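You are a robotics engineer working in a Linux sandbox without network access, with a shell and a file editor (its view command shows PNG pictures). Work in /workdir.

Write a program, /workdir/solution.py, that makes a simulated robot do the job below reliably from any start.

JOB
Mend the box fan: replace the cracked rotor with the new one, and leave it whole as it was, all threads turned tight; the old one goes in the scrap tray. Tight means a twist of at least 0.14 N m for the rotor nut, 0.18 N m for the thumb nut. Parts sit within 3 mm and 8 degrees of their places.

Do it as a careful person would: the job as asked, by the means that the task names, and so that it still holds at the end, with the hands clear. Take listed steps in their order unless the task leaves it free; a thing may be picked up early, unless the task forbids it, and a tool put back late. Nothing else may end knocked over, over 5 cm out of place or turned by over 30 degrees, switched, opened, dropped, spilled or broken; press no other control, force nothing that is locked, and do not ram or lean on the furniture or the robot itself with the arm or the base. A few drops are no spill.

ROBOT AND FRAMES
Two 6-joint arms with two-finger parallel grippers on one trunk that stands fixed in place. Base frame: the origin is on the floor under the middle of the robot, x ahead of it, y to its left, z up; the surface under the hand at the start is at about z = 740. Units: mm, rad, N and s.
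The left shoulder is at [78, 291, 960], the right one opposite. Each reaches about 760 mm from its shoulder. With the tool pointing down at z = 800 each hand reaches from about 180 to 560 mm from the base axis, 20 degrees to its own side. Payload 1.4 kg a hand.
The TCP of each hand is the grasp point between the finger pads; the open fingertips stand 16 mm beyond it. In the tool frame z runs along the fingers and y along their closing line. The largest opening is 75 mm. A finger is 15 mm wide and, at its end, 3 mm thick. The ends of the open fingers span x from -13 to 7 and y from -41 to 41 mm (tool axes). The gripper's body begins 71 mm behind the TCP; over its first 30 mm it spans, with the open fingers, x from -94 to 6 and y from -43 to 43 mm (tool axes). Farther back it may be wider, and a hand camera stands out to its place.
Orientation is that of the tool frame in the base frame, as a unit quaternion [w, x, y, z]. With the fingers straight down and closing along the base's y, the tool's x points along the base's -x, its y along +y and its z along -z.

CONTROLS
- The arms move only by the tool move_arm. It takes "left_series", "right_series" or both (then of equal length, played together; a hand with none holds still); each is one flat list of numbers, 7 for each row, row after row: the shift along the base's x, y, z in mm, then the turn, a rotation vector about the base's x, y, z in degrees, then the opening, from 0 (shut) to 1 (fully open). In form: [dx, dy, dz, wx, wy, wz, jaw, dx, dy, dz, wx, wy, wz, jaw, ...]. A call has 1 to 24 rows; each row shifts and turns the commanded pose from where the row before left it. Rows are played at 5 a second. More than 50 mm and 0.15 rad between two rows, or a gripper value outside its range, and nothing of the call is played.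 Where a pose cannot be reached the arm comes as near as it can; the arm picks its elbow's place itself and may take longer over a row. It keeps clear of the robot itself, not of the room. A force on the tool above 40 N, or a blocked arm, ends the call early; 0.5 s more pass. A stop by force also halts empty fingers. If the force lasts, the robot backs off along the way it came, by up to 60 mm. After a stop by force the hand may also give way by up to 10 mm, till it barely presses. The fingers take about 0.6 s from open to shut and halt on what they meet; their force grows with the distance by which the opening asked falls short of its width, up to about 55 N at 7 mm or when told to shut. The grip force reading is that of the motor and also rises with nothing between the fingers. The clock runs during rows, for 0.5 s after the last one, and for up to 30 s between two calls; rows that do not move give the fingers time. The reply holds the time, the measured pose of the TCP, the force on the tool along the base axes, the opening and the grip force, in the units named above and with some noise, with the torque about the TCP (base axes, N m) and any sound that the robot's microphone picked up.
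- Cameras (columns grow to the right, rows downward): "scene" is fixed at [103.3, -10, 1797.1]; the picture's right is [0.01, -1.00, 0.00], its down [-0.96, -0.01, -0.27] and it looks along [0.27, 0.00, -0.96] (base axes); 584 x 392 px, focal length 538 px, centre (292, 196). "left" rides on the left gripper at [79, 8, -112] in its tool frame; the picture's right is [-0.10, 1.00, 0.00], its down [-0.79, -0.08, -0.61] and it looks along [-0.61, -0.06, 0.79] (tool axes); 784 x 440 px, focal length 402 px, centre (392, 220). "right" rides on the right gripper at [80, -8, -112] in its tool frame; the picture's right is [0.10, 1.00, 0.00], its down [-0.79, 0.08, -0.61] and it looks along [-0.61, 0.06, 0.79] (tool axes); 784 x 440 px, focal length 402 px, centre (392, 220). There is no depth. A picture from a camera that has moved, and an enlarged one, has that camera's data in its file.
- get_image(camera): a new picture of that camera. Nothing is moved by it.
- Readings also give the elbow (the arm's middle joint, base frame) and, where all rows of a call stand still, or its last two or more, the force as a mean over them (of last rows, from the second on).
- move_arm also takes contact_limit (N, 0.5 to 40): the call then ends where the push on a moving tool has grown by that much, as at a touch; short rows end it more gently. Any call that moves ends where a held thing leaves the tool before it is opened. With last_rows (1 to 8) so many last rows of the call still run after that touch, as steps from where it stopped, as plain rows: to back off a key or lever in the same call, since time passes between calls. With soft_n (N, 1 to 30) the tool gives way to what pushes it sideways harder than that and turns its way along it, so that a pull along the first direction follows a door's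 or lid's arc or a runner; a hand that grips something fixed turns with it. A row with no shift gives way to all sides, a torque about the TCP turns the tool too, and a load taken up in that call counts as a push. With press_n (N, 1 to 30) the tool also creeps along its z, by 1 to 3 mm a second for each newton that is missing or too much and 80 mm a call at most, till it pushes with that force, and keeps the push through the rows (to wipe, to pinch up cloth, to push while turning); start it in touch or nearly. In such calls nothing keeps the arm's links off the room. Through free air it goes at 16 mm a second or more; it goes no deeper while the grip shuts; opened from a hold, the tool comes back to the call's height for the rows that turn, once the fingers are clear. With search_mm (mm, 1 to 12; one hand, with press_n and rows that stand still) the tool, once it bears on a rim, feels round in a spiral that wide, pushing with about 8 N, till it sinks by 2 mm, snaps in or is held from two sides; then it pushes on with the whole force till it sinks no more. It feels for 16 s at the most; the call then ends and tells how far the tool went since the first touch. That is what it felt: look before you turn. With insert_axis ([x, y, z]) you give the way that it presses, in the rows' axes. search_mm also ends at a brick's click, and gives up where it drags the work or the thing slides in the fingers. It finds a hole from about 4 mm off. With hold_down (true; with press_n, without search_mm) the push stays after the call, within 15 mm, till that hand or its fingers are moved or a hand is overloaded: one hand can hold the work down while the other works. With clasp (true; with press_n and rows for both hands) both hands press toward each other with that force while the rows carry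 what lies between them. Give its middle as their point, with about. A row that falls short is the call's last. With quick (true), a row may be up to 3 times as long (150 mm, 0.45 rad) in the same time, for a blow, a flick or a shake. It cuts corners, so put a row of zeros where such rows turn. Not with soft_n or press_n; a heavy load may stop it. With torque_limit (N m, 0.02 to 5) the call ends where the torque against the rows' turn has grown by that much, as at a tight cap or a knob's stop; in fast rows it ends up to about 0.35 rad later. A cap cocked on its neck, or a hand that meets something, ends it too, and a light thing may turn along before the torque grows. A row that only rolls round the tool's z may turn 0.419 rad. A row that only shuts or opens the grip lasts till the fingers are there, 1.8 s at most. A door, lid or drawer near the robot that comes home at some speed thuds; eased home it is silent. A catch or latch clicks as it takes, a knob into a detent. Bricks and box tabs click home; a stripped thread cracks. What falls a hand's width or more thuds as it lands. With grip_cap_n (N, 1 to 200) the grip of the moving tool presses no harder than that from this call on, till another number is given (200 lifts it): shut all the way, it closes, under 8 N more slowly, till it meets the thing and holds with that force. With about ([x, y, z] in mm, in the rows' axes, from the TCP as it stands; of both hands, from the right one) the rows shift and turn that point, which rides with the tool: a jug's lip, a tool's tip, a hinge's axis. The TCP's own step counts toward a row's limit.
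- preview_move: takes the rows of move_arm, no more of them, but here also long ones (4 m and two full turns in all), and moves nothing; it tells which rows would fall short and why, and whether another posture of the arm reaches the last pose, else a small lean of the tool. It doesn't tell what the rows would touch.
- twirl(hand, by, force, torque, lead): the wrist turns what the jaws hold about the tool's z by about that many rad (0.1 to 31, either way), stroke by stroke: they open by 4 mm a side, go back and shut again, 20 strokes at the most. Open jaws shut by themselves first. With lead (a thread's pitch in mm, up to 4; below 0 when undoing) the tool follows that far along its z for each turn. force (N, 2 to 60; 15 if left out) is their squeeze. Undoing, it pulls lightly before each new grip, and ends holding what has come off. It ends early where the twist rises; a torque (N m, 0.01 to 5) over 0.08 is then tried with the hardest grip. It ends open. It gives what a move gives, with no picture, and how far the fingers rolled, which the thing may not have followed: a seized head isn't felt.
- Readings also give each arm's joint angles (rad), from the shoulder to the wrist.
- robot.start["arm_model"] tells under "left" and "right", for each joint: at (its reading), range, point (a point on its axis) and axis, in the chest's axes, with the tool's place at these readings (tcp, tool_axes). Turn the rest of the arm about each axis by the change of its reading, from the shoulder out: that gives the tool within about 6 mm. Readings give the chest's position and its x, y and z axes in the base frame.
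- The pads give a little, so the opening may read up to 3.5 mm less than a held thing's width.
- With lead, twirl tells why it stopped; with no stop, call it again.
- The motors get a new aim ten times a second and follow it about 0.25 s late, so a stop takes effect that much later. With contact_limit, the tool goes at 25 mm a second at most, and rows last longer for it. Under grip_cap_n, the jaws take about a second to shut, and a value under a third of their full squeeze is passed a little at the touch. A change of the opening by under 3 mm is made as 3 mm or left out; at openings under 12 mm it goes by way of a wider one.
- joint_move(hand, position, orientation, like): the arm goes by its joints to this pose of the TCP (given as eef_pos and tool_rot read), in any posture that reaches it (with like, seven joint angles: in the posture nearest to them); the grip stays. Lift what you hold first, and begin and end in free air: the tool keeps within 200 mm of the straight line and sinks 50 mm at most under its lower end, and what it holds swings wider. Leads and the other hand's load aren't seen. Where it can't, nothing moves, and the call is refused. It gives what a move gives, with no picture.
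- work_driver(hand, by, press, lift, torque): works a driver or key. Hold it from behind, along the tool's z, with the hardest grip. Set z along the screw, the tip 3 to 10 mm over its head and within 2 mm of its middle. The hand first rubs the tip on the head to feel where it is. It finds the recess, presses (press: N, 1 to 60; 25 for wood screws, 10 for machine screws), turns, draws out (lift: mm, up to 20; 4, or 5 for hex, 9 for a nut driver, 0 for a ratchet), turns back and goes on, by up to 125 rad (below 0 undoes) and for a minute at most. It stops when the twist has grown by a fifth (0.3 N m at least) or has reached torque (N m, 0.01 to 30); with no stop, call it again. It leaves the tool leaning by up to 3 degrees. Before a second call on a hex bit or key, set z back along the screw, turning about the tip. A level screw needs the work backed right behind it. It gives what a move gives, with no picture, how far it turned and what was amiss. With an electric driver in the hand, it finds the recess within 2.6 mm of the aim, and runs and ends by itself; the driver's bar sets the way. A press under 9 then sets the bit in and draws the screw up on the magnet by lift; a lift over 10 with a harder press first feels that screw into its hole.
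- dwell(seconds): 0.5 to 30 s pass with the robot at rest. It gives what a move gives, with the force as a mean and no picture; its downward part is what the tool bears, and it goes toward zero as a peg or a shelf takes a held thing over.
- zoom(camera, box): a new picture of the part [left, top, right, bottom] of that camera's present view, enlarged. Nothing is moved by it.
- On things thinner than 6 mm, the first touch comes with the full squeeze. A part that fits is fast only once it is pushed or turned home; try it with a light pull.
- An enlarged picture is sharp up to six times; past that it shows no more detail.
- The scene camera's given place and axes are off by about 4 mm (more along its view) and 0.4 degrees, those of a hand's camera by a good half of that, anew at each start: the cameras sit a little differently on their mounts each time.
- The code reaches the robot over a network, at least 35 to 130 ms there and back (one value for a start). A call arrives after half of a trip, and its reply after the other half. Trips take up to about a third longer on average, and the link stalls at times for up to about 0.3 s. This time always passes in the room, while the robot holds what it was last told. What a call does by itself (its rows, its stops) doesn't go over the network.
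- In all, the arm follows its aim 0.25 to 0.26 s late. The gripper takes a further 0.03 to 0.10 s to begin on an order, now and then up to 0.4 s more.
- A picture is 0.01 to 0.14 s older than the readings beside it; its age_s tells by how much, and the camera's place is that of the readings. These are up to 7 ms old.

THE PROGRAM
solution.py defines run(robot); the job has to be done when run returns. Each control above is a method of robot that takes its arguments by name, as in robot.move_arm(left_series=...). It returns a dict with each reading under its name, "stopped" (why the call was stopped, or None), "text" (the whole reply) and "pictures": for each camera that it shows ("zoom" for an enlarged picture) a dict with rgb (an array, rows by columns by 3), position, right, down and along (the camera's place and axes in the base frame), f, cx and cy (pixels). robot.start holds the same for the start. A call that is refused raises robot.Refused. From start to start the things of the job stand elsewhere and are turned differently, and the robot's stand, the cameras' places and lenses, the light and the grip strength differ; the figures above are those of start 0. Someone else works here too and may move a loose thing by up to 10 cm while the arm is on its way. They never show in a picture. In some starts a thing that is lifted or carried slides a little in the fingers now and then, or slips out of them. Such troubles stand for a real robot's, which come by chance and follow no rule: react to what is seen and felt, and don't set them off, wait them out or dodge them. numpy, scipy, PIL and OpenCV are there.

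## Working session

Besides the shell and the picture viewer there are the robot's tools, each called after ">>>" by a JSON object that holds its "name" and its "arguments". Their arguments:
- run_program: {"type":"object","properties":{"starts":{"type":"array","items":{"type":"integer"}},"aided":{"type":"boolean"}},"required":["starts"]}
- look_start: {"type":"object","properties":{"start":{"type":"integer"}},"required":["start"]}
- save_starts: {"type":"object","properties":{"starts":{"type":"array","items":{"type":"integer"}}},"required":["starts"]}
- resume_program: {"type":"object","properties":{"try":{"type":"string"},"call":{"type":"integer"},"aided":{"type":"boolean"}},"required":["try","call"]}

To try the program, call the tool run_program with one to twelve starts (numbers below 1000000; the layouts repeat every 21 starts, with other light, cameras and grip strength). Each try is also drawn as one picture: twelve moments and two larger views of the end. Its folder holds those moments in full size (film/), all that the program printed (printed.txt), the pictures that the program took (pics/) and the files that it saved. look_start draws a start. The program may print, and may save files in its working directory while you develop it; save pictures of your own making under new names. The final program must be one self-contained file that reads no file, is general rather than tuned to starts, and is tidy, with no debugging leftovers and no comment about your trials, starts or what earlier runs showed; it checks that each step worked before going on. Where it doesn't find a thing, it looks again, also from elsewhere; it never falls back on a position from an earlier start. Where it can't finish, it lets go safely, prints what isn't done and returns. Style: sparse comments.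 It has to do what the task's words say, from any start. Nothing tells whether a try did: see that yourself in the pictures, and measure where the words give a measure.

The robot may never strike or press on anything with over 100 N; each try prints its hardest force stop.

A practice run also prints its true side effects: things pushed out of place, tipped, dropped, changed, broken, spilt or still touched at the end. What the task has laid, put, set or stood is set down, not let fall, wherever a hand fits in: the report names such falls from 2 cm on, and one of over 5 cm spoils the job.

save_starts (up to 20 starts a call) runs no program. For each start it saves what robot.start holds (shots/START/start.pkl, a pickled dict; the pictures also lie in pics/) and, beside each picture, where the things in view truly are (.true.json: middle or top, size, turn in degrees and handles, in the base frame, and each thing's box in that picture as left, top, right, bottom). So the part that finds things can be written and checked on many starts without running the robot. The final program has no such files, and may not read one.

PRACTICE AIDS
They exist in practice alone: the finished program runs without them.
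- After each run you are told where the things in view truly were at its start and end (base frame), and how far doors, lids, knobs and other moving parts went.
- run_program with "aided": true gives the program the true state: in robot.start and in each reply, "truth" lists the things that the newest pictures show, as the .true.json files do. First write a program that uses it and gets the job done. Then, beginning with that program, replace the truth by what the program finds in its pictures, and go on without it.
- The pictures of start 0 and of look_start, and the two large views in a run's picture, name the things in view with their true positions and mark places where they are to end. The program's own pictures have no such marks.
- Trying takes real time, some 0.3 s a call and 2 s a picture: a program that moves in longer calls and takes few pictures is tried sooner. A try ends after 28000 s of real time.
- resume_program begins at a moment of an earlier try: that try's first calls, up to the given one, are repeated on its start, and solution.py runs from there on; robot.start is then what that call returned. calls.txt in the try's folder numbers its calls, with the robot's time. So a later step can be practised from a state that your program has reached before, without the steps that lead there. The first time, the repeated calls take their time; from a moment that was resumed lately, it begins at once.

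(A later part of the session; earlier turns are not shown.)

```bash
cd /workdir && cat src/c_arm.py
```

```text
# ---------------------------------------------------------------- the arms

GRIP = Pose([-1.5, 0, 10])
FULL_GAP = 75.0
CARRY_HEIGHT = TABLE + 122
CAMERA_LEAST_X, CAMERA_LEAST_RADIUS = 178.0, 150.0
TOUCH = 10.0


def aim(point, yaw, pitch):
    """Pose of the grip point, the fingers down and the wrist leaning by pitch toward the camera's side."""
    return Pose(point, spin(yaw) @ rot([0, -np.radians(pitch), 0]) @ np.diag([-1.0, 1, -1]))


def tool_yaw(pose):
    return heading(pose.R[:, 1]) - 90


def hand_shape(gap):
    """Points on the outside of the open fingers, the gripper's body and the camera."""
    front, back = [[6, 3, 17], [6, 8, -12], [6, 26, -56]], [[-9, 3, 12], [-30, 6, -12], [-55, 8, -40]]
    finger = np.vstack([np.linspace(a, b, 9) for edge in (front, back) for a, b in zip(edge, edge[1:])])
    finger = np.vstack([finger, finger * [1, 0, 1]]) + [0, gap / 2, 0]
    body = block(np.linspace(-94, 6, 6), np.linspace(-48, 48, 6), (-68,))
    camera = block((-24, 24), (-28, 0, 28), (-24, 24)) + CAMERA_MOUNT.t * [1, 0, 1]
    return np.vstack([finger, finger * [1, -1, 1], body, camera]) - GRIP.t


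class Chain:
    """Kinematics of one arm, up to the grip point."""

    def __init__(self, start, side):
        model = start["arm_model"][side]
        chest = Pose(start["chest position"], np.array(start["chest axes"]).T)
        self.used = [i for i, (low, high) in enumerate(model["range"]) if high > low]
        self.home = np.array(model["at"])[self.used]
        self.limits = np.array(model["range"])[self.used]
        self.points = chest(model["point"])[self.used]
        self.axes = unit(np.array(model["axis"])[self.used] @ chest.R.T)
        self.grip = chest @ Pose(model["tcp"], rot(rotvec(np.array(model["tool_axes"]).T))) @ GRIP

    def forward(self, joints):
        """The grip's pose and its Jacobian."""
        link, axes, points = Pose(), [], []
        for axis, point, turn in zip(self.axes, self.points, rot(self.axes * (joints - self.home)[:, None])):
            axes.append(link.R @ axis)
            points.append(link(point))
            link = link @ Pose(point - turn @ point, turn)
        pose = link @ self.grip
        return pose, np.vstack([np.cross(axes, pose.t - points).T, np.transpose(axes)])

    def inverse(self, goal, joints):
        scale = np.array([1, 1, 1, 200, 200, 200])
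        for _ in range(30):
            pose, jacobian = self.forward(joints)
            miss, jacobian = pose.step_to(goal, pose.t) * scale, jacobian * scale[:, None]
            if np.linalg.norm(miss) < 0.1:
                break
            step = np.linalg.solve(jacobian.T @ jacobian + 25 * np.eye(6), jacobian.T @ miss)
            joints = joints + step / max(1, np.abs(step).max() / 0.4)
        inside = (joints > self.limits[:, 0] + 0.08).all() and (joints < self.limits[:, 1] - 0.08).all()
        return joints, np.linalg.norm(miss) < 0.5 and inside and joints[2] > 0.6


class Drift:
    """Kalman filter of how the true grip pose, taken against the fan's case, differs from the reading.

    States: offset, slope and play of each joint; shift of the tool; shift and turn of the base; the case's slack.
    """

    PLAY = np.radians([0.2, 0.12, 0.15, 0.15, 0.15, 0.2])
    SLACK = np.array([0.7, 0.7, np.radians(0.5)])
    MIDDLE = np.array([0.7, 0.7, 1.3, 1.1, 1.57, 0.5])

    def __init__(self, chain):
        self.chain, self.last, self.pivot = chain, chain.home, np.zeros(3)
        self.state = np.zeros(28)
        self.cov = self.first_cov = np.diag(np.concatenate([
            np.radians([1.5, 1.5, 1.5, 2.5, 2, 3] + [0.3] * 6), self.PLAY,
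            [1, 1, 1, 20, 20, 5, np.radians(3)], self.SLACK]) ** 2)

    def doubt(self):
        self.cov = self.cov + 0.15 * self.first_cov

    def memory(self, joints):
        return np.exp(-np.abs(joints - self.last) / 0.25)

    def correct(self, reading, joints):
        """The likely true pose, and its slopes by the states."""
        offset, slope, play, tool, base, slack = np.split(self.state, [6, 12, 18, 21, 25])
        lever = joints - self.MIDDLE
        plain, _ = self.chain.forward(joints)
        bent, jacobian = self.chain.forward(joints + offset + slope * lever + play * self.memory(joints))
        pose = Pose(reading.t + bent.t - plain.t + bent.R @ tool, bent.R @ plain.R.T @ reading.R)
        pose = pose.nudged(np.array([*(base[:2] + slack[:2]), base[2], 0, 0, base[3] + slack[2]]), self.pivot)
        frame = np.column_stack([np.eye(6, 3), np.concatenate([np.cross(UP, pose.t - self.pivot), UP])])
        slopes = [jacobian, jacobian * lever, jacobian, np.eye(6, 3) @ bent.R, frame, frame[:, [0, 1, 3]]]
        return pose, np.hstack(slopes)

    def advance(self, reading, joints):
        """Let play and slack wander; returns the covariance of the pose."""
        keep = np.concatenate([np.ones(12), self.memory(joints), np.ones(7), np.full(3, 0.85)])
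        size = np.concatenate([np.zeros(12), self.PLAY, np.zeros(7), self.SLACK])
        self.state, self.last = self.state * keep, joints
        self.cov = self.cov * np.outer(keep, keep) + np.diag((1.1 - keep ** 2) * size ** 2)
        slopes = self.correct(reading, joints)[1]
        return slopes @ self.cov @ slopes.T

    def learn(self, reading, joints, seen, seen_cov):
        for _ in range(3):
            pose, slopes = self.correct(reading, joints)
            prior = slopes @ self.cov @ slopes.T
            gain = self.cov @ slopes.T @ np.linalg.inv(prior)
            self.state = self.state + gain @ pose.step_to(seen, pose.t)
        shrink = np.eye(28) - gain @ slopes
        self.cov = shrink @ self.cov @ shrink.T + gain @ seen_cov @ gain.T


class Hand:
    def __init__(self, robot, side):
        self.robot, self.side, self.mirror = robot, side, 1 if side == "left" else -1
        self.chain = Chain(robot.start, side)
        self.drift = Drift(self.chain)
        flip = np.diag([1, self.mirror, 1])
        self.mount = Pose(flip @ CAMERA_MOUNT.t, flip @ CAMERA_MOUNT.R @ np.diag([self.mirror, 1, 1]))
        self.read(robot.start)
        self.command, self.asked_gap = self.reading, FULL_GAP
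        self.gain, self.resting, self.barred = None, False, []
        self.part, self.hold, self.pitch = None, None, None

    def read(self, reply):
        w, x, y, z = reply[self.side + "_tool_rot"]
        self.reading = Pose(reply[self.side + "_eef_pos"], Rotation.from_quat([x, y, z, w]).as_matrix()) @ GRIP
        self.joints = np.array(reply[self.side + "_joint angles"])[self.chain.used]
        self.gap, self.squeeze = reply[self.side + "_opening"], reply[self.side + "_grasp_force"]

    @property
    def pose(self):
        return self.drift.correct(self.reading, self.joints)[0]

    @property
    def camera(self):
        return self.eye(self.pose)

    def eye(self, grip):
        return grip @ GRIP.inverse() @ self.mount

    def bearing(self, point):
        return heading(point - self.chain.points[0])

    def distance(self, point):
        return apart(point, self.chain.points[0])

    def grips(self, part):
        least = part.height - 4 if part.toppled else part.width - 2.5
        return self.squeeze > 8 and least < self.gap < part.width + 2.5

    def load(self):
        """The solids of the held part."""
        return [(self.pose @ self.hold)(solid) for solid in self.part.solids] if self.part else []

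    def solve(self, goal, joints=None):
        """The reading at which the grip is truly at the goal, its joints, and whether the arm can go there."""
        reading = goal
        if joints is None:
            joints = self.chain.inverse(aim(goal.t, self.bearing(goal.t), 20), self.chain.home)[0]
        for _ in range(3):
            joints, fine = self.chain.inverse(reading, joints)
            error = self.drift.correct(reading, joints)[0] @ reading.inverse()
            reading = error.inverse() @ goal
        camera = self.eye(reading).t
        fine = fine and camera[0] > CAMERA_LEAST_X and self.distance(camera) > CAMERA_LEAST_RADIUS
        barred = any(apart(goal.t, pose.t) < 25 and (goal @ pose.inverse()).angle < 12 for pose in self.barred)
        return reading, joints, fine and not barred

    def comes_down(self, goal):
        """Whether the hand can work at a pose, with the elbow well bent, and rise straight from it."""
        if self.distance(goal.t) > 640:
            return False
        _, joints, fine = self.solve(goal)
        return fine and joints[2] > 0.85 and self.solve(Pose(at_height(goal.t, CARRY_HEIGHT), goal.R), joints)[2]

    def sweep(self, point, pitch):
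        """The range of yaw through which the tool can turn about an upright axis."""
        middle, ends = self.bearing(point), []
        for side in (-1, 1):
            reach = 0
            for step in (54, 27, 14, 7, 4):
                reach += step * self.comes_down(aim(point, middle + side * (reach + step), pitch))
            ends.append(middle + side * reach)
        return ends

    def path(self, start, goal, step=45.0, turn=8.0):
        yaws = [self.bearing(p.t) + wrap(tool_yaw(p) - self.bearing(p.t)) for p in (start, goal)]
        lean = spin(-yaws[0]) @ start.R
        bend = rotvec(spin(-yaws[1]) @ goal.R @ lean.T)
        angle = np.hypot(yaws[1] - yaws[0], np.degrees(np.linalg.norm(bend)))
        count = int(np.ceil(max(np.linalg.norm(goal.t - start.t) / step, angle / turn, 0.5)))
        return [Pose(start.t + s * (goal.t - start.t), spin(yaws[0] + s * (yaws[1] - yaws[0])) @ rot(s * bend) @ lean)
                for s in np.arange(1, count + 1) / count]

    def play(self, steps, **options):
        """Play poses and finger gaps. Returns whether a limit given in the options ended the move."""
        rows, joints = [], self.joints
        for step in steps:
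            move, count = np.zeros(6), 1
            if isinstance(step, Pose):
                goal, joints, _ = self.solve(step, joints)
                before, after = self.command @ GRIP.inverse(), goal @ GRIP.inverse()
                move = before.step_to(after, before.t) * np.repeat([1, 180 / np.pi], 3)
                count = int(max(np.linalg.norm(move[:3]) / 49, np.linalg.norm(move[3:]) / 8.5)
                            / (3 if options.get("quick") else 1)) + 1
                self.command = goal
            else:
                self.asked_gap = step
            rows += [[*(move / count), self.asked_gap / FULL_GAP]] * count
        self.resting = False
        for first in range(0, len(rows), 24):
            options[self.side + "_series"] = np.ravel(rows[first:first + 24]).tolist()
            reply = self.robot.move_arm(**options)
            self.read(reply)
            reason = reply["stopped"] or ("a pose is out of reach" if "out of reach" in reply["text"] else "")
            if reason:
                self.command, self.asked_gap = self.reading, rows[first][6] * FULL_GAP
                if "was asked" in reason or "torque" in reason:
                    return True
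                if "out of reach" in reply["text"]:
                    self.barred += [self.pose, *[step for step in steps if isinstance(step, Pose)][-1:]]
                raise Trouble(reason)
            if re.search(self.side + r" [a-z ]*leant", reply["text"]):
                raise Trouble(f"the {self.side} arm touches something")
        return False

    def go(self, goal, step=45.0, **options):
        return self.play(self.path(self.pose, goal, step, 22 if options.get("quick") else 8), **options)

    def feel(self, goal, step, limit=TOUCH):
        """Go gently; returns whether something stopped the tool. Friction fakes a touch, but not twice in a place."""
        stops = []
        while self.go(goal, step, contact_limit=limit):
            stops.append(self.pose.t)
            if len(stops) > 5 or len(stops) > 1 and np.linalg.norm(stops[-1] - stops[-2]) < 1.5:
                return True
        return False

    def straddle(self, goal, part):
        """Lower the open fingers round a part."""
        if self.feel(goal, 5, 1.4 * TOUCH) and self.pose.t[2] > goal.t[2] + 4:
            raise Trouble(f"the fingers did not get round the {part.name}")

    def travel(self, goal, gap=None):
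        """Up, across and down to a pose in free air."""
        route = [goal]
        if apart(self.pose.t, goal.t) > 12 or abs(wrap(tool_yaw(self.pose) - tool_yaw(goal))) > 10:
            self.rise()
            route.insert(0, goal + UP * max(0, CARRY_HEIGHT - goal.t[2]))
        route.insert(0, self.pose)
        steps = [] if gap is None or gap == self.asked_gap else [gap]
        for a, b in zip(route, route[1:]):
            if np.linalg.norm(a.step_to(b, a.t)) > 1e-3:
                steps += self.path(a, b, 45, 8 if self.part else 20)
        self.play(steps, quick=not self.part)
        self.catch_up(0.5)

    def peer(self, point, yaw, pitch):
        """Go to a high point, leaning more than asked if need be; returns whether it is within reach."""
        for more in (0, 5, 10, 15, 25):
            if self.solve(aim(point, yaw, pitch + more))[2]:
                self.travel(aim(point, yaw, pitch + more))
                return True
        return False

    def catch_up(self, share):
        """Take the lag of the free tool into account from now on."""
        self.command = self.command.nudged(share * self.command.step_to(self.reading, self.command.t), self.command.t)

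    def settle(self, goal, within=0.6, tries=4):
        """Work off the lag; returns whether there was none to begin with."""
        for count in range(tries):
            shift, turn = np.split(self.pose.step_to(goal, goal.t), 2)
            if max(apart(shift, 0), abs(shift[2]) / 2, 70 * np.linalg.norm(turn)) < within:
                return count == 0
            self.catch_up(0.7)
            self.go(goal)
        return False

    def rise(self):
        if self.pose.t[2] < CARRY_HEIGHT - 5:
            self.go(Pose(at_height(self.pose.t, CARRY_HEIGHT), self.pose.R))

    def let_go(self):
        gap, self.part = self.part.width + (11 if self.part.mounted else 18), None
        self.play([gap, gap])

    def rest(self):
        if not self.resting:
            self.travel(aim([330, 335 * self.mirror, TABLE + 270], 0, 15))
            self.resting = True

    def look(self, fingers=False):
        self.read(self.robot.dwell(seconds=0.5))
        view = View(self.robot.get_image(camera=self.side)["pictures"][self.side], self.camera, self.gain)
        self.gain = view.gain
        if not fingers:
            mask_fingers(view, self.mount, self.gap, self.mirror)
        return view

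    def calibrate(self):
        """Find from the fingers' outline how the camera sits on its mount."""
        view = self.look(fingers=True)
        view.camera = self.mount
        fit = Fit(view, lambda eye: finger_edges(self.gap, self.mirror), Pose(), spread([2.5] * 3, [0.17] * 3),
                  self.mount.t, reaches=(22, 14, 8, 4, 2, 2))
        if fit.share > 0.6:
            self.mount = fit.pose.inverse() @ self.mount
        return fit.share > 0.6
```

```bash
cd /workdir && cat src/d_scene.py
```

```text
# ---------------------------------------------------------------- what stands where

LOOKOUTS = [(340, 120, 200, -15, -8), (330, 330, 200, 0, -8), (400, 360, 200, 15, 5), (400, 250, 220, -35, 0)]


class Scene:
    """The fan, its parts and the bare table, as far as the hand cameras have seen them."""

    def __init__(self, robot, hands):
        self.robot, self.hands = robot, hands
        self.thumb_nuts = [ThumbNut(f"{rank} thumb nut", DARK, stud + 63 * UP)
                           for rank, stud in zip(("first", "second", "third", "fourth"), STUDS)]
        self.guard = Guard("guard", GREEN, 60 * UP)
        self.rotor_nut = RotorNut("rotor nut", ORANGE, 43.7 * UP)
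        self.old_rotor = Rotor("cracked rotor", BROWN, 22 * UP)
        self.new_rotor = Rotor("new rotor", PALE, 22 * UP, mounted=False)
        self.tray = Tray("scrap tray", RED, mounted=False)
        self.parts = [*self.thumb_nuts, self.guard, self.rotor_nut, self.old_rotor, self.new_rotor, self.tray]
        self.fan = None
        self.bare = np.zeros(GRID.shape[:2], bool)

    def seat(self, part):
        return self.fan(part.seat + UP * part.rise)

    def held(self):
        return [hand.part for hand in self.hands if hand.part]

    def lying(self):
        return [part for part in self.parts if not (part.mounted or part.lost or part in self.held())]

    def alone(self, hand):
        for other_hand in self.hands:
            if other_hand is not hand:
                other_hand.rest()

    def lookouts(self, hands=None):
        """Visit high poses from which the whole table shows."""
        for hand in hands or self.hands:
            self.alone(hand)
            for x, y, z, yaw, pitch in LOOKOUTS:
                if hand.peer([x, y * hand.mirror, TABLE + z], yaw * hand.mirror, pitch):
                    yield hand

    # ------------------------------------------------------------ the fan

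    def fan_model(self, eye):
        return fan_edges(eye, hole=self.guard in self.lying())

    def hunt(self, view, expected, cov, pivot):
        """Fit the fan from starts all round the expected pose."""
        def fit_from(start):
            return Fit(view, self.fan_model, expected, cov, pivot, start, (12, 8, 5, 3, 2, 2))

        fit = best(map(fit_from, (expected, align(view, fan_patches, [expected], 80))))
        for radius in (7, 3.5):
            if fit.share < 0.85:
                fit = best([fit, *(fit_from(fit.pose + view.camera.R @ shift) for shift in ring(radius, 0, 6))])
        return fit

    def spot_fan(self, hand):
        view = hand.look()
        for place in view.spots(GREEN, TABLE + CASE_TOP, 85, (110, 140), 3, 0.1):
            rough = align(view, fan_patches, [standing(at_height(place, TABLE), yaw) for yaw in range(-90, 90, 10)], 48)
            fit = self.hunt(view, rough, spread([15] * 3, [5, 5, 8]), rough.t)
            if fit.share > 0.72 and fit.good > 110:
                level = fit.pose.nudged(np.concatenate([np.zeros(3), np.cross(fit.pose.R[:, 2], UP)]), hand.pose.t)
                self.fan = standing(at_height(level.t, TABLE), level.yaw)
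                for each in self.hands:
                    each.drift.pivot = self.fan.t
                for part in self.parts:
                    if part.mounted:
                        part.pose = standing(self.seat(part), self.fan.yaw)
                return True
        return False

    def find_fan(self):
        if not any(map(self.spot_fan, itertools.chain(self.hands, self.lookouts()))):
            raise Trouble("the fan is nowhere to be seen")

    def look(self, hand):
        """Take a picture; where the fan shows in it, correct the hand's pose by it."""
        view = hand.look()
        cov = hand.drift.advance(hand.reading, hand.joints)
        view.camera, pose = hand.camera, hand.pose
        hidden = [nut.pose(solid) for nut in self.thumb_nuts if nut.mounted for solid in nut.solids]
        rest = view.without(hidden + hand.load())
        fit = Fit(rest, self.fan_model, self.fan, cov, pose.t)
        if fit.share < 0.82 and fit.visible > 30:
            far = self.hunt(rest, self.fan, cov + spread([6] * 3, [1.5] * 3), pose.t)
            fit = best([fit, Fit(rest, self.fan_model, self.fan, cov, pose.t, far.pose)])
            if far.share > 0.75 and far.good > max(40 if far.share > 0.9 else 60, 1.1 * fit.good):
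                hand.drift.doubt()
                fit = far
        view.shows_fan = (fit.share > 0.72 and fit.good > 35) or (fit.share > 0.55 and fit.good > 70)
        if view.shows_fan:
            hand.drift.learn(hand.reading, hand.joints, self.fan @ fit.pose.inverse() @ pose, fit.cov)
            view.camera = hand.camera
        return view

    def sight(self, hand):
        view = self.look(hand)
        if not view.shows_fan:
            raise Trouble("the fan is not where it was")
        return view

    def gauge(self, view, nut):
        """How far a nut stands over its seat, or None if it can't be made out."""
        expected = standing(self.seat(nut))
        cov = spread([0.3, 0.3, 3], [0.3, 0.3, 0.1])
        fit = Fit(view, nut.edges, expected, cov, expected.t, reaches=(12, 6, 3, 2, 2))
        if view.shows_fan and fit.share > 0.5 and fit.good > 15:
            return nut.rise + fit.pose.t[2] - expected.t[2]
        return None

    # ------------------------------------------------------------ loose things

    def screens(self, eye, point):
        """The solids of the fan and the tray, where they may stand between the eye and a point outside them."""
        solids = []
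        for pose, solid in ((self.fan, FAN_BOX), (self.tray.pose, self.tray.solids[0])):
            if pose is not None:
                here, there = (SIDES @ pose.inverse()(each) > solid[:, 0].max() for each in (point, eye))
                if here.any() and not (here & there).any():
                    solids.append(pose(solid))
        return solids

    def match(self, view, part, poses, span):
        """Fit a part that lies about in one of the poses; None if it doesn't."""
        if part is not self.tray:
            view = view.without(self.screens(view.camera.t, poses[0].t))
        rough = align(view, part.patches, poses, span, 2 if part.radius < 20 else 4, slide=True)
        cov = spread([6, 6, 2.5], [0.7, 0.7, 12 if rough.tilt > 30 else 6 if part.period else 0.1])
        fit = best(Fit(view, part.edges, start, cov, start(UP * part.height / 2)) for start in (rough, poses[0]))
        return fit if fit.share > part.enough and fit.good > 20 and np.trace(fit.cov[:2, :2]) < 8 else None

    def places(self, view, part):
        """Where something of a part's colour and size shows, apart from what is known."""
        height, inner, outer = part.mark
        known = [each for each in self.lying() if each is not part and each.tint is part.tint]
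        return [place for place in view.without([self.fan(FAN_SOLID)]).spots(part.tint, TABLE + height, inner, outer)
                if all(apart(place, each.pose.t) > 20 for each in known)]

    def follow(self, view, part):
        """Update the pose of a loose thing that lies about where it did; returns the fit, if it does."""
        fit = self.match(view, part, [part.pose if part.toppled else standing(part.pose.t, part.pose.yaw)], 24)
        if fit:
            part.pose = fit.pose
        return fit

    def locate(self, view, part):
        """Look for a flat loose thing all over a view; returns the fit, if it shows there."""
        if not part.lost and (fit := self.follow(view, part)):
            return fit
        places = [(place, 0.8 * part.radius) for place in self.places(view, part)]
        for place, span in places + ([(part.pose.t, 200)] if part.pose else []):
            for share in (1, 0.5):
                place = align(view, part.patches, part.rests(place), share * span, slide=True).t
            if fit := self.match(view, part, part.rests(place), 24):
                part.pose, part.lost = fit.pose, False
                return fit
        return None

    def examine(self, nut, place):
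        """Tell from three sides how a nut lies at a place; returns whether it is there at all."""
        hand = min(self.hands, key=lambda each: each.distance(place))
        poses = [aim(at_height(place, CARRY_HEIGHT) - 70 * spin(yaw)[:, 0], yaw, 25)
                 for yaw in hand.bearing(place) + np.arange(-90, 91, 15)]
        poses = [pose for pose in poses if hand.solve(pose)[2]]
        poses = [pose for pose in poses if not any(covered(place[None], solid, hand.eye(pose).t, 8)[0]
                                                   for solid in self.screens(hand.eye(pose).t, place))] or poses
        if not poses:
            return False
        self.alone(hand)
        views = []
        for index in sorted({0, len(poses) // 2, len(poses) - 1}):
            hand.travel(poses[index])
            views.append(self.look(hand))
        guesses = [[fit for view in views if (fit := self.match(view, nut, [rest], 24))] for rest in nut.rests(place)]
        scores = [sum(fit.share - 0.4 + 0.03 * (fit.pose.tilt < 30) for fit in fits) for fits in guesses]
        if max(scores) > 0.22 * len(views):
            nut.pose = best(guesses[np.argmax(scores)]).pose
            nut.lost, nut.toppled = False, nut.pose.tilt > 30
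        return not nut.lost

    def overview(self):
        """A picture from the fixed camera, with the arms out of the way."""
        for hand in self.hands:
            hand.rest()
        picture = self.robot.get_image(camera="scene")["pictures"]["scene"]
        axes = np.array([picture[axis] for axis in ("right", "down", "along")])
        view = View(picture, Pose(picture["position"], rot(rotvec(axes.T))))
        rough = align(view, fan_patches, [self.fan], 24, 2)
        fit = Fit(view, self.fan_model, rough, spread([5] * 3, [0.3, 0.3, 3]), rough.t, reaches=(3, 2, 2))
        if fit.share > 0.4:
            view.camera = self.fan @ fit.pose.inverse() @ view.camera
        return view.without([solid for hand in self.hands for solid in hand.load()])

    def glances(self, place):
        """Views in which a lost thing may show, first from over the place where it was last."""
        hands = self.hands
        if place is not None:
            hands = sorted(hands, key=lambda each: each.distance(place))
            hand, yaw = hands[0], hands[0].bearing(place)
            self.alone(hand)
            for back in (40, 110, -40):
                if hand.peer(at_height(place, TABLE + 170) - back * spin(yaw)[:, 0], yaw, 5):
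                    yield self.look(hand).without(hand.load())
        yield self.overview()
        for hand in self.lookouts(hands):
            yield self.look(hand).without(hand.load())

    def reseated(self, part):
        """Whether a lost part sits in its place on the fan."""
        part.rise = part.travel
        seat = self.seat(part)
        hand = min(self.hands, key=lambda each: each.distance(seat))
        self.alone(hand)
        hand.peer(at_height(seat, CARRY_HEIGHT), hand.bearing(seat), 15)
        view, cov = self.look(hand), spread([1, 1, 1.5], [1, 1, 4 if part.period else 0.1])
        fit = best(Fit(view, part.edges, standing(seat, pose.yaw), cov, seat) for pose in part.rests(seat)[:8])
        if fit.share > part.enough and fit.good > 20 and np.linalg.norm(fit.pose.t - seat) < 3:
            part.pose, part.mounted, part.lost = standing(seat, fit.pose.yaw), True, False
        return part.mounted

    def search(self, part):
        last, part.lost, tried = part.pose and part.pose(UP * part.height / 2), True, []
        if part.toppled and self.examine(part, last):
            return
        if last is not None and apart(last, self.seat(part)) < 30 and self.reseated(part):
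            return
        for view in self.glances(last):
            if not part.travel and self.locate(view, part):
                return
            for place in self.places(view, part) if part.travel else []:
                if all(apart(place, each) > 15 for each in tried):
                    tried.append(place)
                    if self.examine(part, place):
                        return
        raise Trouble(f"the {part.name} is nowhere to be seen")

    def survey(self):
        found = {part: [] for part in (self.new_rotor, self.tray) if not part.mounted and part not in self.held()}
        for hand in self.lookouts():
            view = self.look(hand)
            self.bare |= view.chart(TABLE_TOP, TABLE)[0] > 0.5
            for part, fits in found.items():
                if fit := self.locate(view, part):
                    fits.append(fit)
                    part.pose = best(fits).pose

    def inspect(self, view, hand):
        """Measure how the held part sits between the fingers; returns whether it could be made out."""
        part, grip = hand.part, hand.pose
        expected, axes = grip @ hand.hold, spin(tool_yaw(grip))
        cov = spread([1.5, 0.4, 1.5], [0.5, 2, 3 if part.period else 0.1], axes)
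        fit = Fit(view, part.edges, expected, cov, grip.t)
        if fit.share < part.enough + 0.2:
            turned = [expected @ standing([0, 0, 0], share * part.period)
                      for share in (np.arange(-0.5, 0.5, 1 / 16) if part.period and fit.share < part.enough else [])]
            slid = [expected.nudged(np.concatenate([axes @ [x, 0, z], np.radians(tilt) * axes[:, 1]]), grip.t)
                    for x, z, tilt in itertools.product((-4, 0, 4), (-4, 0), (-10, 0, 10))]
            rough = best(Fit(view, part.edges, pose, 4 * cov, grip.t, reaches=(8, 4, 2)) for pose in turned + slid)
            refit = Fit(view, part.edges, rough.pose, cov, grip.t)
            fit = refit if refit.good > 1.15 * fit.good else fit
        if fit.share > part.enough:
            hand.hold = grip.inverse() @ fit.pose
        part.pose = grip @ hand.hold
        return fit.share > part.enough

    # ------------------------------------------------------------ room

    def room(self, but):
        """For each place of the grid, the distance to whatever isn't bare table."""
        local = np.abs(self.fan.inverse()(GRID))
        bare = cv2.morphologyEx(self.bare.astype(np.uint8), cv2.MORPH_CLOSE, np.ones((3, 3))) > 0
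        bare &= (local[..., 0] > PLATE[0]) | (local[..., 1] > PLATE[1])
        for part in self.lying():
            if part is self.tray:
                bare &= np.abs(part.pose.inverse()(GRID)[..., :2]).max(-1) > part.half
            elif part is not but:
                bare &= apart(GRID, part.pose.t) > part.radius
        return CELL * cv2.distanceTransform(np.pad(bare, 1).astype(np.uint8), cv2.DIST_L2, 5)[1:-1, 1:-1]

    def clearance(self, grip, part):
        """How far a hand that opens just wide enough for the part stays from the other things."""
        points = grip(hand_shape(part.width + 10))
        local = np.abs(self.fan.inverse()(points))
        gaps = [(local - corner).max(1) for corner in ((PLATE[0], PLATE[1], 26), (CASE_HALF + 2, CASE_HALF + 2, 89))]
        for each in self.lying():
            local = each.pose.inverse()(points)
            if each is self.tray:
                from_wall = np.abs(np.abs(local[:, :2]).max(1) - each.half + 2) - 3
                gaps.append(np.maximum(from_wall, local[:, 2] - each.height))
            elif each is not part:
                gaps.append(np.maximum(apart(local, 0) - each.radius, local[:, 2] - each.height))
        return np.min(gaps)

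    def taken(self, view, spot, part, hand):
        """Whether something unforeseen shows where a part is to be set down; it is noted as not bare."""
        known = [each.pose(solid * 1.1) for each in self.lying() for solid in each.solids]
        known += [self.fan(FAN_SOLID), *hand.load(), part.pose(lathe((part.radius, 0), (part.radius, 4)))]
        match, seen = view.without(known).chart(BLUE, TABLE)
        strange = cv2.morphologyEx((seen & (match < 0.3)).astype(np.uint8), cv2.MORPH_OPEN, np.ones((5, 5))) > 0
        strange &= apart(GRID, spot) < part.radius + 15
        self.bare &= ~strange
        return strange.any()
```

```bash
cd /workdir && sed -n 1,330p src/e_job.py
```

```text
# ---------------------------------------------------------------- turning nuts

PITCHES = (15, 20, 25, 30)
TABLE_PITCHES = (*PITCHES, 4, 38)
LEANS = (38, 32, 26)


def facing(hand, point, pitch, fan):
    """The yaw within reach at which a hand over a point of the fan sees most of it."""
    bearing = hand.bearing(point)
    best = heading(fan.t - point) if apart(fan.t, point) > 20 else bearing
    yaws = sorted(bearing + np.arange(-75, 76, 15), key=lambda yaw: abs(wrap(yaw - best)))
    return next((yaw for yaw in yaws if hand.comes_down(aim(point, yaw, pitch))), bearing)


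class Turner:
    """A hand that turns one nut stroke by stroke; sense 1 undoes it, -1 does it up."""

    def __init__(self, scene, nut, sense):
        self.scene, self.nut = scene, nut
        point = scene.seat(nut) + UP * nut.grip
        options = [(hand, pitch, hand.sweep(point, pitch)) for hand in scene.hands for pitch in PITCHES]
        self.hand, self.pitch, ends = max(
            options, key=lambda o: o[2][1] - o[2][0] - 4 * o[1] - 0.1 * o[0].distance(point))
        self.start, self.end = ends[::sense]
        self.span = abs(self.end - self.start) / 360
        if self.span < 0.1:
            raise Trouble(f"the {nut.name} is out of reach")
        self.open, self.bias = nut.width + 11, 0.0

    def at(self, yaw, lift=0.0):
        return aim(self.scene.seat(self.nut) + UP * (self.nut.grip + lift), yaw, self.pitch)

    def arc(self, start, end, step, feed=0.0):
        shares = np.linspace(0, 1, int(abs(end - start) / step) + 2)[1:]
        return [self.at(start + s * (end - start), s * feed) for s in shares]

    def arrive(self):
        hand, scene = self.hand, self.scene
        scene.alone(hand)
        high = CARRY_HEIGHT - self.at(0).t[2]
        first = facing(hand, self.at(0).t, self.pitch, scene.fan)
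        hand.travel(self.at(first, high), self.open)
        scene.sight(hand)
        hand.go(self.at(first, 20), quick=True)
        for yaw in (self.end, self.start):
            hand.go(self.at(yaw, 20), quick=True)
            scene.look(hand)
        hand.settle(self.at(self.start, 20), 1.0)
        hand.straddle(self.at(self.start), self.nut)
        hand.settle(self.at(self.start), 1.0)
        seen = scene.gauge(scene.look(hand), self.nut)
        if seen is not None and abs(seen - self.nut.rise) < 1.5:
            self.bias = seen - self.nut.rise

    def gauge(self):
        """Correct the counted height of the nut by the one that is seen."""
        seen = self.scene.gauge(self.scene.look(self.hand), self.nut)
        if seen is not None and abs(seen - self.bias - self.nut.rise) > 1.0:
            self.shift(seen - self.bias - self.nut.rise)
        return seen

    def shift(self, change):
        self.nut.rise = float(np.clip(self.nut.rise + change, 0, self.nut.travel))
        self.nut.pose = standing(self.scene.seat(self.nut))

    def stroke(self, step=22, turns=None, squeeze=None, **options):
        """Shut, turn, open and go back. Returns whether the twist stopped the turn."""
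        hand, nut = self.hand, self.nut
        end = self.end if turns is None else self.start + (self.end - self.start) * min(1, turns / self.span)
        feed = np.clip(nut.rise + (end - self.start) / 360, 0, nut.travel) - nut.rise
        turn = self.arc(self.start, end, step, feed)
        steps = [nut.width - (squeeze or nut.squeeze), *turn, turn[-1]]
        if not options:
            self.shift(feed)
            hand.play([*steps, self.open, *self.arc(end, self.start, 22)], quick=True)
            stopped = False
        else:
            stopped = hand.play(steps, quick=True, **options)
            end = self.start + wrap(tool_yaw(hand.pose) - (self.start + end) / 2) + (end - self.start) / 2
            self.shift((end - self.start) / 360)
            hand.play([hand.pose, self.open, *self.arc(end, self.start, 22)], quick=True)
        hand.catch_up(0.3)
        return stopped


# ---------------------------------------------------------------- the job

class Job:
    def __init__(self, robot):
        self.hands = [Hand(robot, "left"), Hand(robot, "right")]
        self.scene = Scene(robot, self.hands)

    def steps(self):
        scene = self.scene
        steps = [("look over the table", self.prepare, None)]
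        for part in (*scene.thumb_nuts, scene.guard, scene.rotor_nut):
            steps.append((f"take off the {part.name}", self.take_off, part))
        steps.append(("lay the cracked rotor in the scrap tray", self.scrap, scene.old_rotor))
        for part in (scene.new_rotor, scene.rotor_nut, scene.guard, *(scene.thumb_nuts[k] for k in (0, 2, 1, 3))):
            steps.append((f"fit the {part.name}", self.put_on, part))
        return steps

    def prepare(self, _):
        for hand in self.hands:
            hand.calibrate()
        self.scene.find_fan()
        for hand in self.hands:
            self.scene.look(hand)
        self.scene.survey()

    def holder(self, part):
        return next((hand for hand in self.hands if hand.part is part), None)

    # ------------------------------------------------------------ planning

    def stances(self, point, pitches=PITCHES):
        """Hands and pitches that reach a point, the easiest first."""
        options = [(hand, pitch) for hand in self.hands for pitch in pitches
                   if any(hand.comes_down(aim(point, hand.bearing(point) + off, pitch)) for off in (0, 60, -60))]
        return sorted(options, key=lambda o: o[0].distance(point) + 8 * abs(o[1] - PITCHES[0]))

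    def yaw_for(self, hand, pitch, point, part, yaws=None, least=9.0):
        """A yaw at which a hand can come down on a point, well clear of other things if it can be; or None."""
        if yaws is None:
            yaws = hand.bearing(point) + np.array(sorted(range(-105, 106, 15), key=abs))
        room = {yaw: 12 if part.mounted else min(12, self.scene.clearance(aim(point, yaw, pitch), part))
                for yaw in yaws if abs(wrap(yaw - hand.bearing(point))) <= 115}
        ranked = sorted(room, key=room.get, reverse=True)
        return next((yaw for yaw in ranked if room[yaw] > least and hand.comes_down(aim(point, yaw, pitch))), None)

    def grip_yaw(self, hand, pitch, part, least):
        fan, yaws = self.scene.fan, None
        if part is self.scene.guard:
            usual = part.pose.yaw + hand.bearing(fan.t) - fan.yaw - wrap(hand.bearing(fan.t) - fan.yaw - 45, 90)
            yaws = [usual + quarter + off for off in (0, 20, -20) for quarter in (0, 90, -90, 180)]
        elif part.mounted:
            return facing(hand, part.handle, pitch, fan)
        elif part.toppled and part.pose.tilt < 150:
            head = heading(part.pose.R[:, 2])
            yaws = [head + quarter + off for off in (0, 15, -15, 30, -30) for quarter in (90, -90, 180, 0)]
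        return self.yaw_for(hand, pitch, part.handle, part, yaws, least)

    def righting_grip(self, nut):
        """Hand, pitch, yaw and final pitch that bring a toppled nut nearer to upright; or None."""
        tilt, hands = nut.pose.tilt, sorted(self.hands, key=lambda hand: hand.distance(nut.handle))
        head = heading(nut.pose.R[:, 2]) + (np.array([0, 10, -10]) if tilt < 150 else np.arange(0, 360, 30))
        for lean, hand, side in itertools.product(LEANS, hands, (-1, 1)):
            yaw = self.yaw_for(hand, side * lean, nut.handle, nut, head + 90 + 90 * side, 2)
            last = -side * min(LEANS[0], tilt - lean)
            if yaw is not None and self.free_spot(nut, [(hand, last)]):
                return hand, side * lean, yaw, last
        return None

    def free_spot(self, part, stances):
        """A bare place for a part that all the stances can reach, with the yaw for the first; or None."""
        room, fan = self.scene.room(part), self.scene.fan.t
        cost = (apart(GRID, self.scene.seat(part)) - 3 * np.minimum(room - part.radius, 45)
                + 3 * np.maximum(GRID[..., 0] - fan[0] - 40, 0) + 4 * np.maximum(330 - GRID[..., 0], 0))
        for hand, _ in stances:
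            cost += 2 * np.maximum(np.abs(hand.distance(GRID) - 350) - 80, 0)
        cost[(room < part.radius + part.margin) | (GRID[..., 0] < 290)] = np.inf
        loose = copy.copy(part)
        loose.mounted = False
        for _ in range(12):
            if np.isfinite(cost.min()):
                spot = GRID[np.unravel_index(cost.argmin(), cost.shape)] + UP * TABLE
                yaws = [self.yaw_for(hand, pitch, spot + UP * part.grip, loose) for hand, pitch in stances]
                if None not in yaws:
                    return spot, yaws[0]
                cost[apart(GRID, spot) < 30] = np.inf
        return None

    # ------------------------------------------------------------ picking and placing

    def pick(self, part, hand, pitch, yaw):
        scene = self.scene

        def over(height):
            return aim(part.handle + UP * height, yaw, pitch)

        def refresh():
            if part.mounted:
                scene.sight(hand)
                return
            before, leeway = part.handle, min(25, 0.6 * part.radius)
            part.lost = not scene.follow(scene.look(hand), part) or apart(before, part.handle) > leeway
            if part.lost:
                raise Trouble(f"the {part.name} is not where it was")

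        scene.alone(hand)
        gap = part.width + (11 if part.mounted else np.clip(2 * scene.clearance(over(0), part) + 4, 10, 24))
        if apart(hand.pose.t, part.pose.t) > 4 or hand.pose.t[2] > over(10).t[2]:
            hand.travel(over(max(50, CARRY_HEIGHT - over(0).t[2]) if part.mounted else 50), gap)
            refresh()
            hand.go(over(22))
            refresh()
            hand.settle(over(22), 1.0)
            hand.straddle(over(0), part)
        else:
            hand.go(over(0), quick=True)
        refresh()
        hand.settle(over(0))
        hand.play([(part.height if part.toppled else part.width) - part.squeeze] * 2)
        if not hand.grips(part):
            part.mounted, part.lost = False, True
            raise Trouble(f"the fingers missed the {part.name}")
        grip = hand.pose
        across = grip.R[:, 1]
        hand.part, hand.pitch = part, pitch
        hand.hold = grip.inverse() @ (part.pose + across * (across @ (grip.t - part.handle)))
        if part.mounted:
            self.draw_off(hand)
        else:
            hand.go(grip + UP * 25)
            self.check_hold(hand, scene.look(hand))

    def draw_off(self, hand):
        """Lift a part off the fan, after a short pull has shown that the case doesn't come along."""
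        part, grip = hand.part, hand.pose
        fast = hand.feel(grip + UP * 6, 3, 1.5 * TOUCH)
        view = self.scene.look(hand)
        fast = fast or (part.travel and (not view.shows_fan or hand.pose.t[2] < grip.t[2] + 2))
        if fast or hand.feel(grip + UP * (part.stem + 6), 5, 1.5 * TOUCH):
            hand.go(grip)
            hand.let_go()
            part.rise = max(0, part.rise - 0.5)
            raise Trouble(f"the {part.name} is still fast")
        part.mounted = False
        self.check_hold(hand, self.scene.sight(hand))

    def check_hold(self, hand, view):
        if not hand.grips(hand.part):
            raise Trouble(f"the {hand.part.name} slipped out of the fingers")
        self.scene.inspect(view, hand)

    def carrying(self, hand, point, yaw):
        """The pose of the grip that holds its part on a point, upright or as nearly as the hand can lean."""
        if hand.part.toppled:
            grip = aim(point, yaw, hand.pitch)
            return grip + UP * (point[2] - hand.part.lowest(grip @ hand.hold))
        grip = hand.hold.inverse()
        return standing(point, yaw - tool_yaw(grip)) @ grip

    def set_down(self, hand, spot, yaw):
        part = hand.part
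        hand.go(self.carrying(hand, spot + UP * 12, yaw))
        self.check_hold(hand, self.scene.look(hand))
        hand.catch_up(1)
        touched = hand.feel(self.carrying(hand, spot - UP * 10, yaw), 3)
        pose = hand.pose @ hand.hold
        if touched and part.lowest(pose) > spot[2] + 9:
            self.scene.bare &= apart(GRID, spot) > 10
            raise Trouble(f"something is in the way of the {part.name}")
        part.pose = standing(at_height(pose.t, part.lowest(pose)), pose.yaw)
        hand.let_go()

    def park(self, hand, others=()):
        scene, part = self.scene, hand.part
        place = self.free_spot(part, [(hand, hand.pitch), *others])
        if not place:
            scene.survey()
            raise Trouble(f"there is no room for the {part.name}")
        spot, yaw = place
        hand.travel(self.carrying(hand, at_height(spot, TABLE + 55), yaw))
        view = scene.look(hand)
        self.check_hold(hand, view)
        if scene.taken(view, spot, part, hand):
            raise Trouble(f"the place for the {part.name} is taken")
        self.set_down(hand, spot, yaw)

    def insert(self, hand):
        scene, part = self.scene, hand.part
        part.rise = part.travel
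        seat = scene.seat(part)
        yaw = facing(hand, seat + UP * part.grip, hand.pitch, scene.fan)

        def over(height, offset=0.0):
            askew = wrap(yaw - tool_yaw(hand.hold.inverse()) - scene.fan.yaw, 90) if part is scene.guard else 0
            return self.carrying(hand, seat + UP * height + spin(yaw)[:, 0] * offset, yaw - askew)

        hand.travel(Pose(at_height(over(0).t, CARRY_HEIGHT), over(0).R))
        self.check_hold(hand, scene.sight(hand))
        for offset in (0, 0, 1.5, -1.5, 3, -3):
            hand.go(over(part.stem + 4, offset))
            for _ in range(4):
                self.check_hold(hand, scene.sight(hand))
                if hand.settle(over(part.stem + 4, offset), 0.5):
                    break
            hand.feel(over(-2, offset), 4)
            self.check_hold(hand, scene.sight(hand))
            if part.pose.t[2] < seat[2] + 2.5:
                part.mounted, part.pose = True, standing(seat, part.pose.yaw)
                hand.let_go()
                return
        self.park(hand)
        raise Trouble(f"the {part.name} does not go on")

    # ------------------------------------------------------------ steps

    def loosen(self, nut):
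        turner = Turner(self.scene, nut, 1)
        turner.arrive()
        for count in range(int(3 * nut.travel / turner.span)):
            if nut.rise < nut.travel:
                turner.stroke(squeeze=None if nut.rise else 7)
                if count % 3 == 2:
                    turner.gauge()
            else:
                for _ in range(round(0.6 / turner.span)):
                    turner.stroke()
                turner.gauge()
                if nut.rise == nut.travel:
                    return turner.hand, turner.pitch
        raise Trouble(f"the {nut.name} does not come loose")

    def tighten(self, nut):
        turner = Turner(self.scene, nut, -1)
        turner.arrive()
        limit, squeeze = nut.twist + 0.14, None
        for count in range(int(3 * nut.travel / turner.span)):
            if nut.rise > turner.span + 0.6:
                turner.stroke()
                if count % 3 == 1:
                    turner.gauge()
            elif turner.stroke(10, None, squeeze, torque_limit=limit):
                turner.gauge()
                if nut.rise < 1 and turner.stroke(4, 0.1, squeeze, torque_limit=limit):
```

```bash
cd /workdir && sed -n 331,800p src/e_job.py
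```

```text
                    return
            elif turner.gauge() is not None and nut.rise == 0 and count > nut.travel / turner.span + 1:
                squeeze = 8
        raise Trouble(f"the {nut.name} does not get tight")

    def take_out(self, part, wanted):
        """Have a hand hold a part of the fan, in a stance that suits what comes next."""
        if part.lost or part.toppled:
            self.scene.search(part)
        if part.toppled and (grip := self.righting_grip(part)):
            hand, pitch, yaw, last = grip
            self.pick(part, hand, pitch, yaw)
            hand.pitch = last
            return
        stances = self.stances(part.handle, PITCHES if part.mounted else TABLE_PITCHES)
        if part.mounted and part.travel:
            stances.insert(0, self.loosen(part))
        for least in (1, -2, -6):
            options = [(hand, pitch, self.grip_yaw(hand, pitch, part, least)) for hand, pitch in stances]
            if options := [option for option in options if option[2] is not None]:
                self.pick(part, *next((option for option in options if wanted(*option[:2])), options[0]))
                return
        raise Trouble(f"the {part.name} is out of reach")

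    def take_off(self, part):
        if not self.holder(part):
            self.take_out(part, lambda hand, pitch: self.free_spot(part, [(hand, pitch)]))
        self.park(self.holder(part))

    def bring(self, part, point):
        """Have the part in a hand that reaches a point, passing it over the table if need be."""
        stances = self.stances(point + UP * part.grip)
        for _ in range(6):
            if not self.holder(part):
                self.take_out(part, lambda *stance: stance in stances)
            hand = self.holder(part)
            if (hand, hand.pitch) in stances and not part.toppled:
                return hand
            self.park(hand, [] if part.toppled else stances[:1])
        raise Trouble(f"the {part.name} can't be brought to its place")

    def watch_tray(self, hand):
        """Look at the tray from where a held rotor leaves its near rim in view."""
        tray = self.scene.tray
        before, yaw = tray.pose.t, hand.bearing(tray.pose.t)
        for back in (70, 0):
            if hand.peer(at_height(before, TABLE + 135) - back * spin(yaw)[:, 0], yaw, 0):
                break
        view = self.scene.look(hand)
        if hand.part:
            self.check_hold(hand, view)
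        tray.lost = not self.scene.locate(view.without(hand.load()), tray)
        if tray.lost or apart(before, tray.pose.t) > 25:
            raise Trouble("the scrap tray is not where it was")
        return view

    def scrap(self, rotor):
        scene, tray = self.scene, self.scene.tray
        if tray.lost:
            scene.search(tray)
        hand = self.bring(rotor, tray.pose.t)
        self.watch_tray(hand)
        spot = tray.pose(UP * tray.floor)
        yaw = self.yaw_for(hand, hand.pitch, spot + UP * rotor.grip, rotor, least=1)
        if yaw is None:
            raise Trouble("the scrap tray is out of reach")
        hand.travel(self.carrying(hand, spot + UP * 60, yaw))
        view = scene.look(hand)
        self.check_hold(hand, view)
        fit = scene.match(view.without(hand.load()), tray, [tray.pose], 24)
        if not fit or apart(fit.pose.t, spot) > 12:
            raise Trouble("the scrap tray has shifted")
        self.set_down(hand, spot, yaw)
        rotor.lost = not scene.locate(self.watch_tray(hand), rotor)
        if rotor.lost or np.abs(tray.pose.inverse()(rotor.pose.t)).max() > tray.half - rotor.radius:
            raise Trouble("the cracked rotor does not lie in the tray")

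    def put_on(self, part):
        if not part.mounted:
            self.insert(self.bring(part, self.scene.fan(part.seat)))
        if part.travel:
            self.tighten(part)

    def recover(self):
        """After trouble: note what has left the fingers, and get the hands into free air."""
        for hand in self.hands:
            hand.play([hand.asked_gap])
            part = hand.part
            if part and part.mounted:
                hand.part = None
            elif part and not hand.grips(part):
                hand.part, part.pose, part.lost = None, hand.pose @ hand.hold, True
            if not hand.part and hand.asked_gap < FULL_GAP:
                hand.play([hand.pose, min(FULL_GAP, hand.gap + 10)])
            hand.rise()

    def attempt(self, action, part):
        for count in range(6):
            try:
                if count:
                    self.recover()
                action(part)
                return True
            except (Trouble, self.scene.robot.Refused) as trouble:
                print("Trouble:", trouble)
        return False

    def withdraw(self, _):
        self.recover()
        for hand in self.hands:
            if hand.part:
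                self.park(hand)
            hand.rest()


def run(robot):
    job = Job(robot)
    steps = job.steps()
    while steps and job.attempt(*steps[0][1:]):
        steps.pop(0)
    job.attempt(job.withdraw, None)
    print("Not done: " + "; ".join(step[0] for step in steps) if steps else "The fan is mended.")
```

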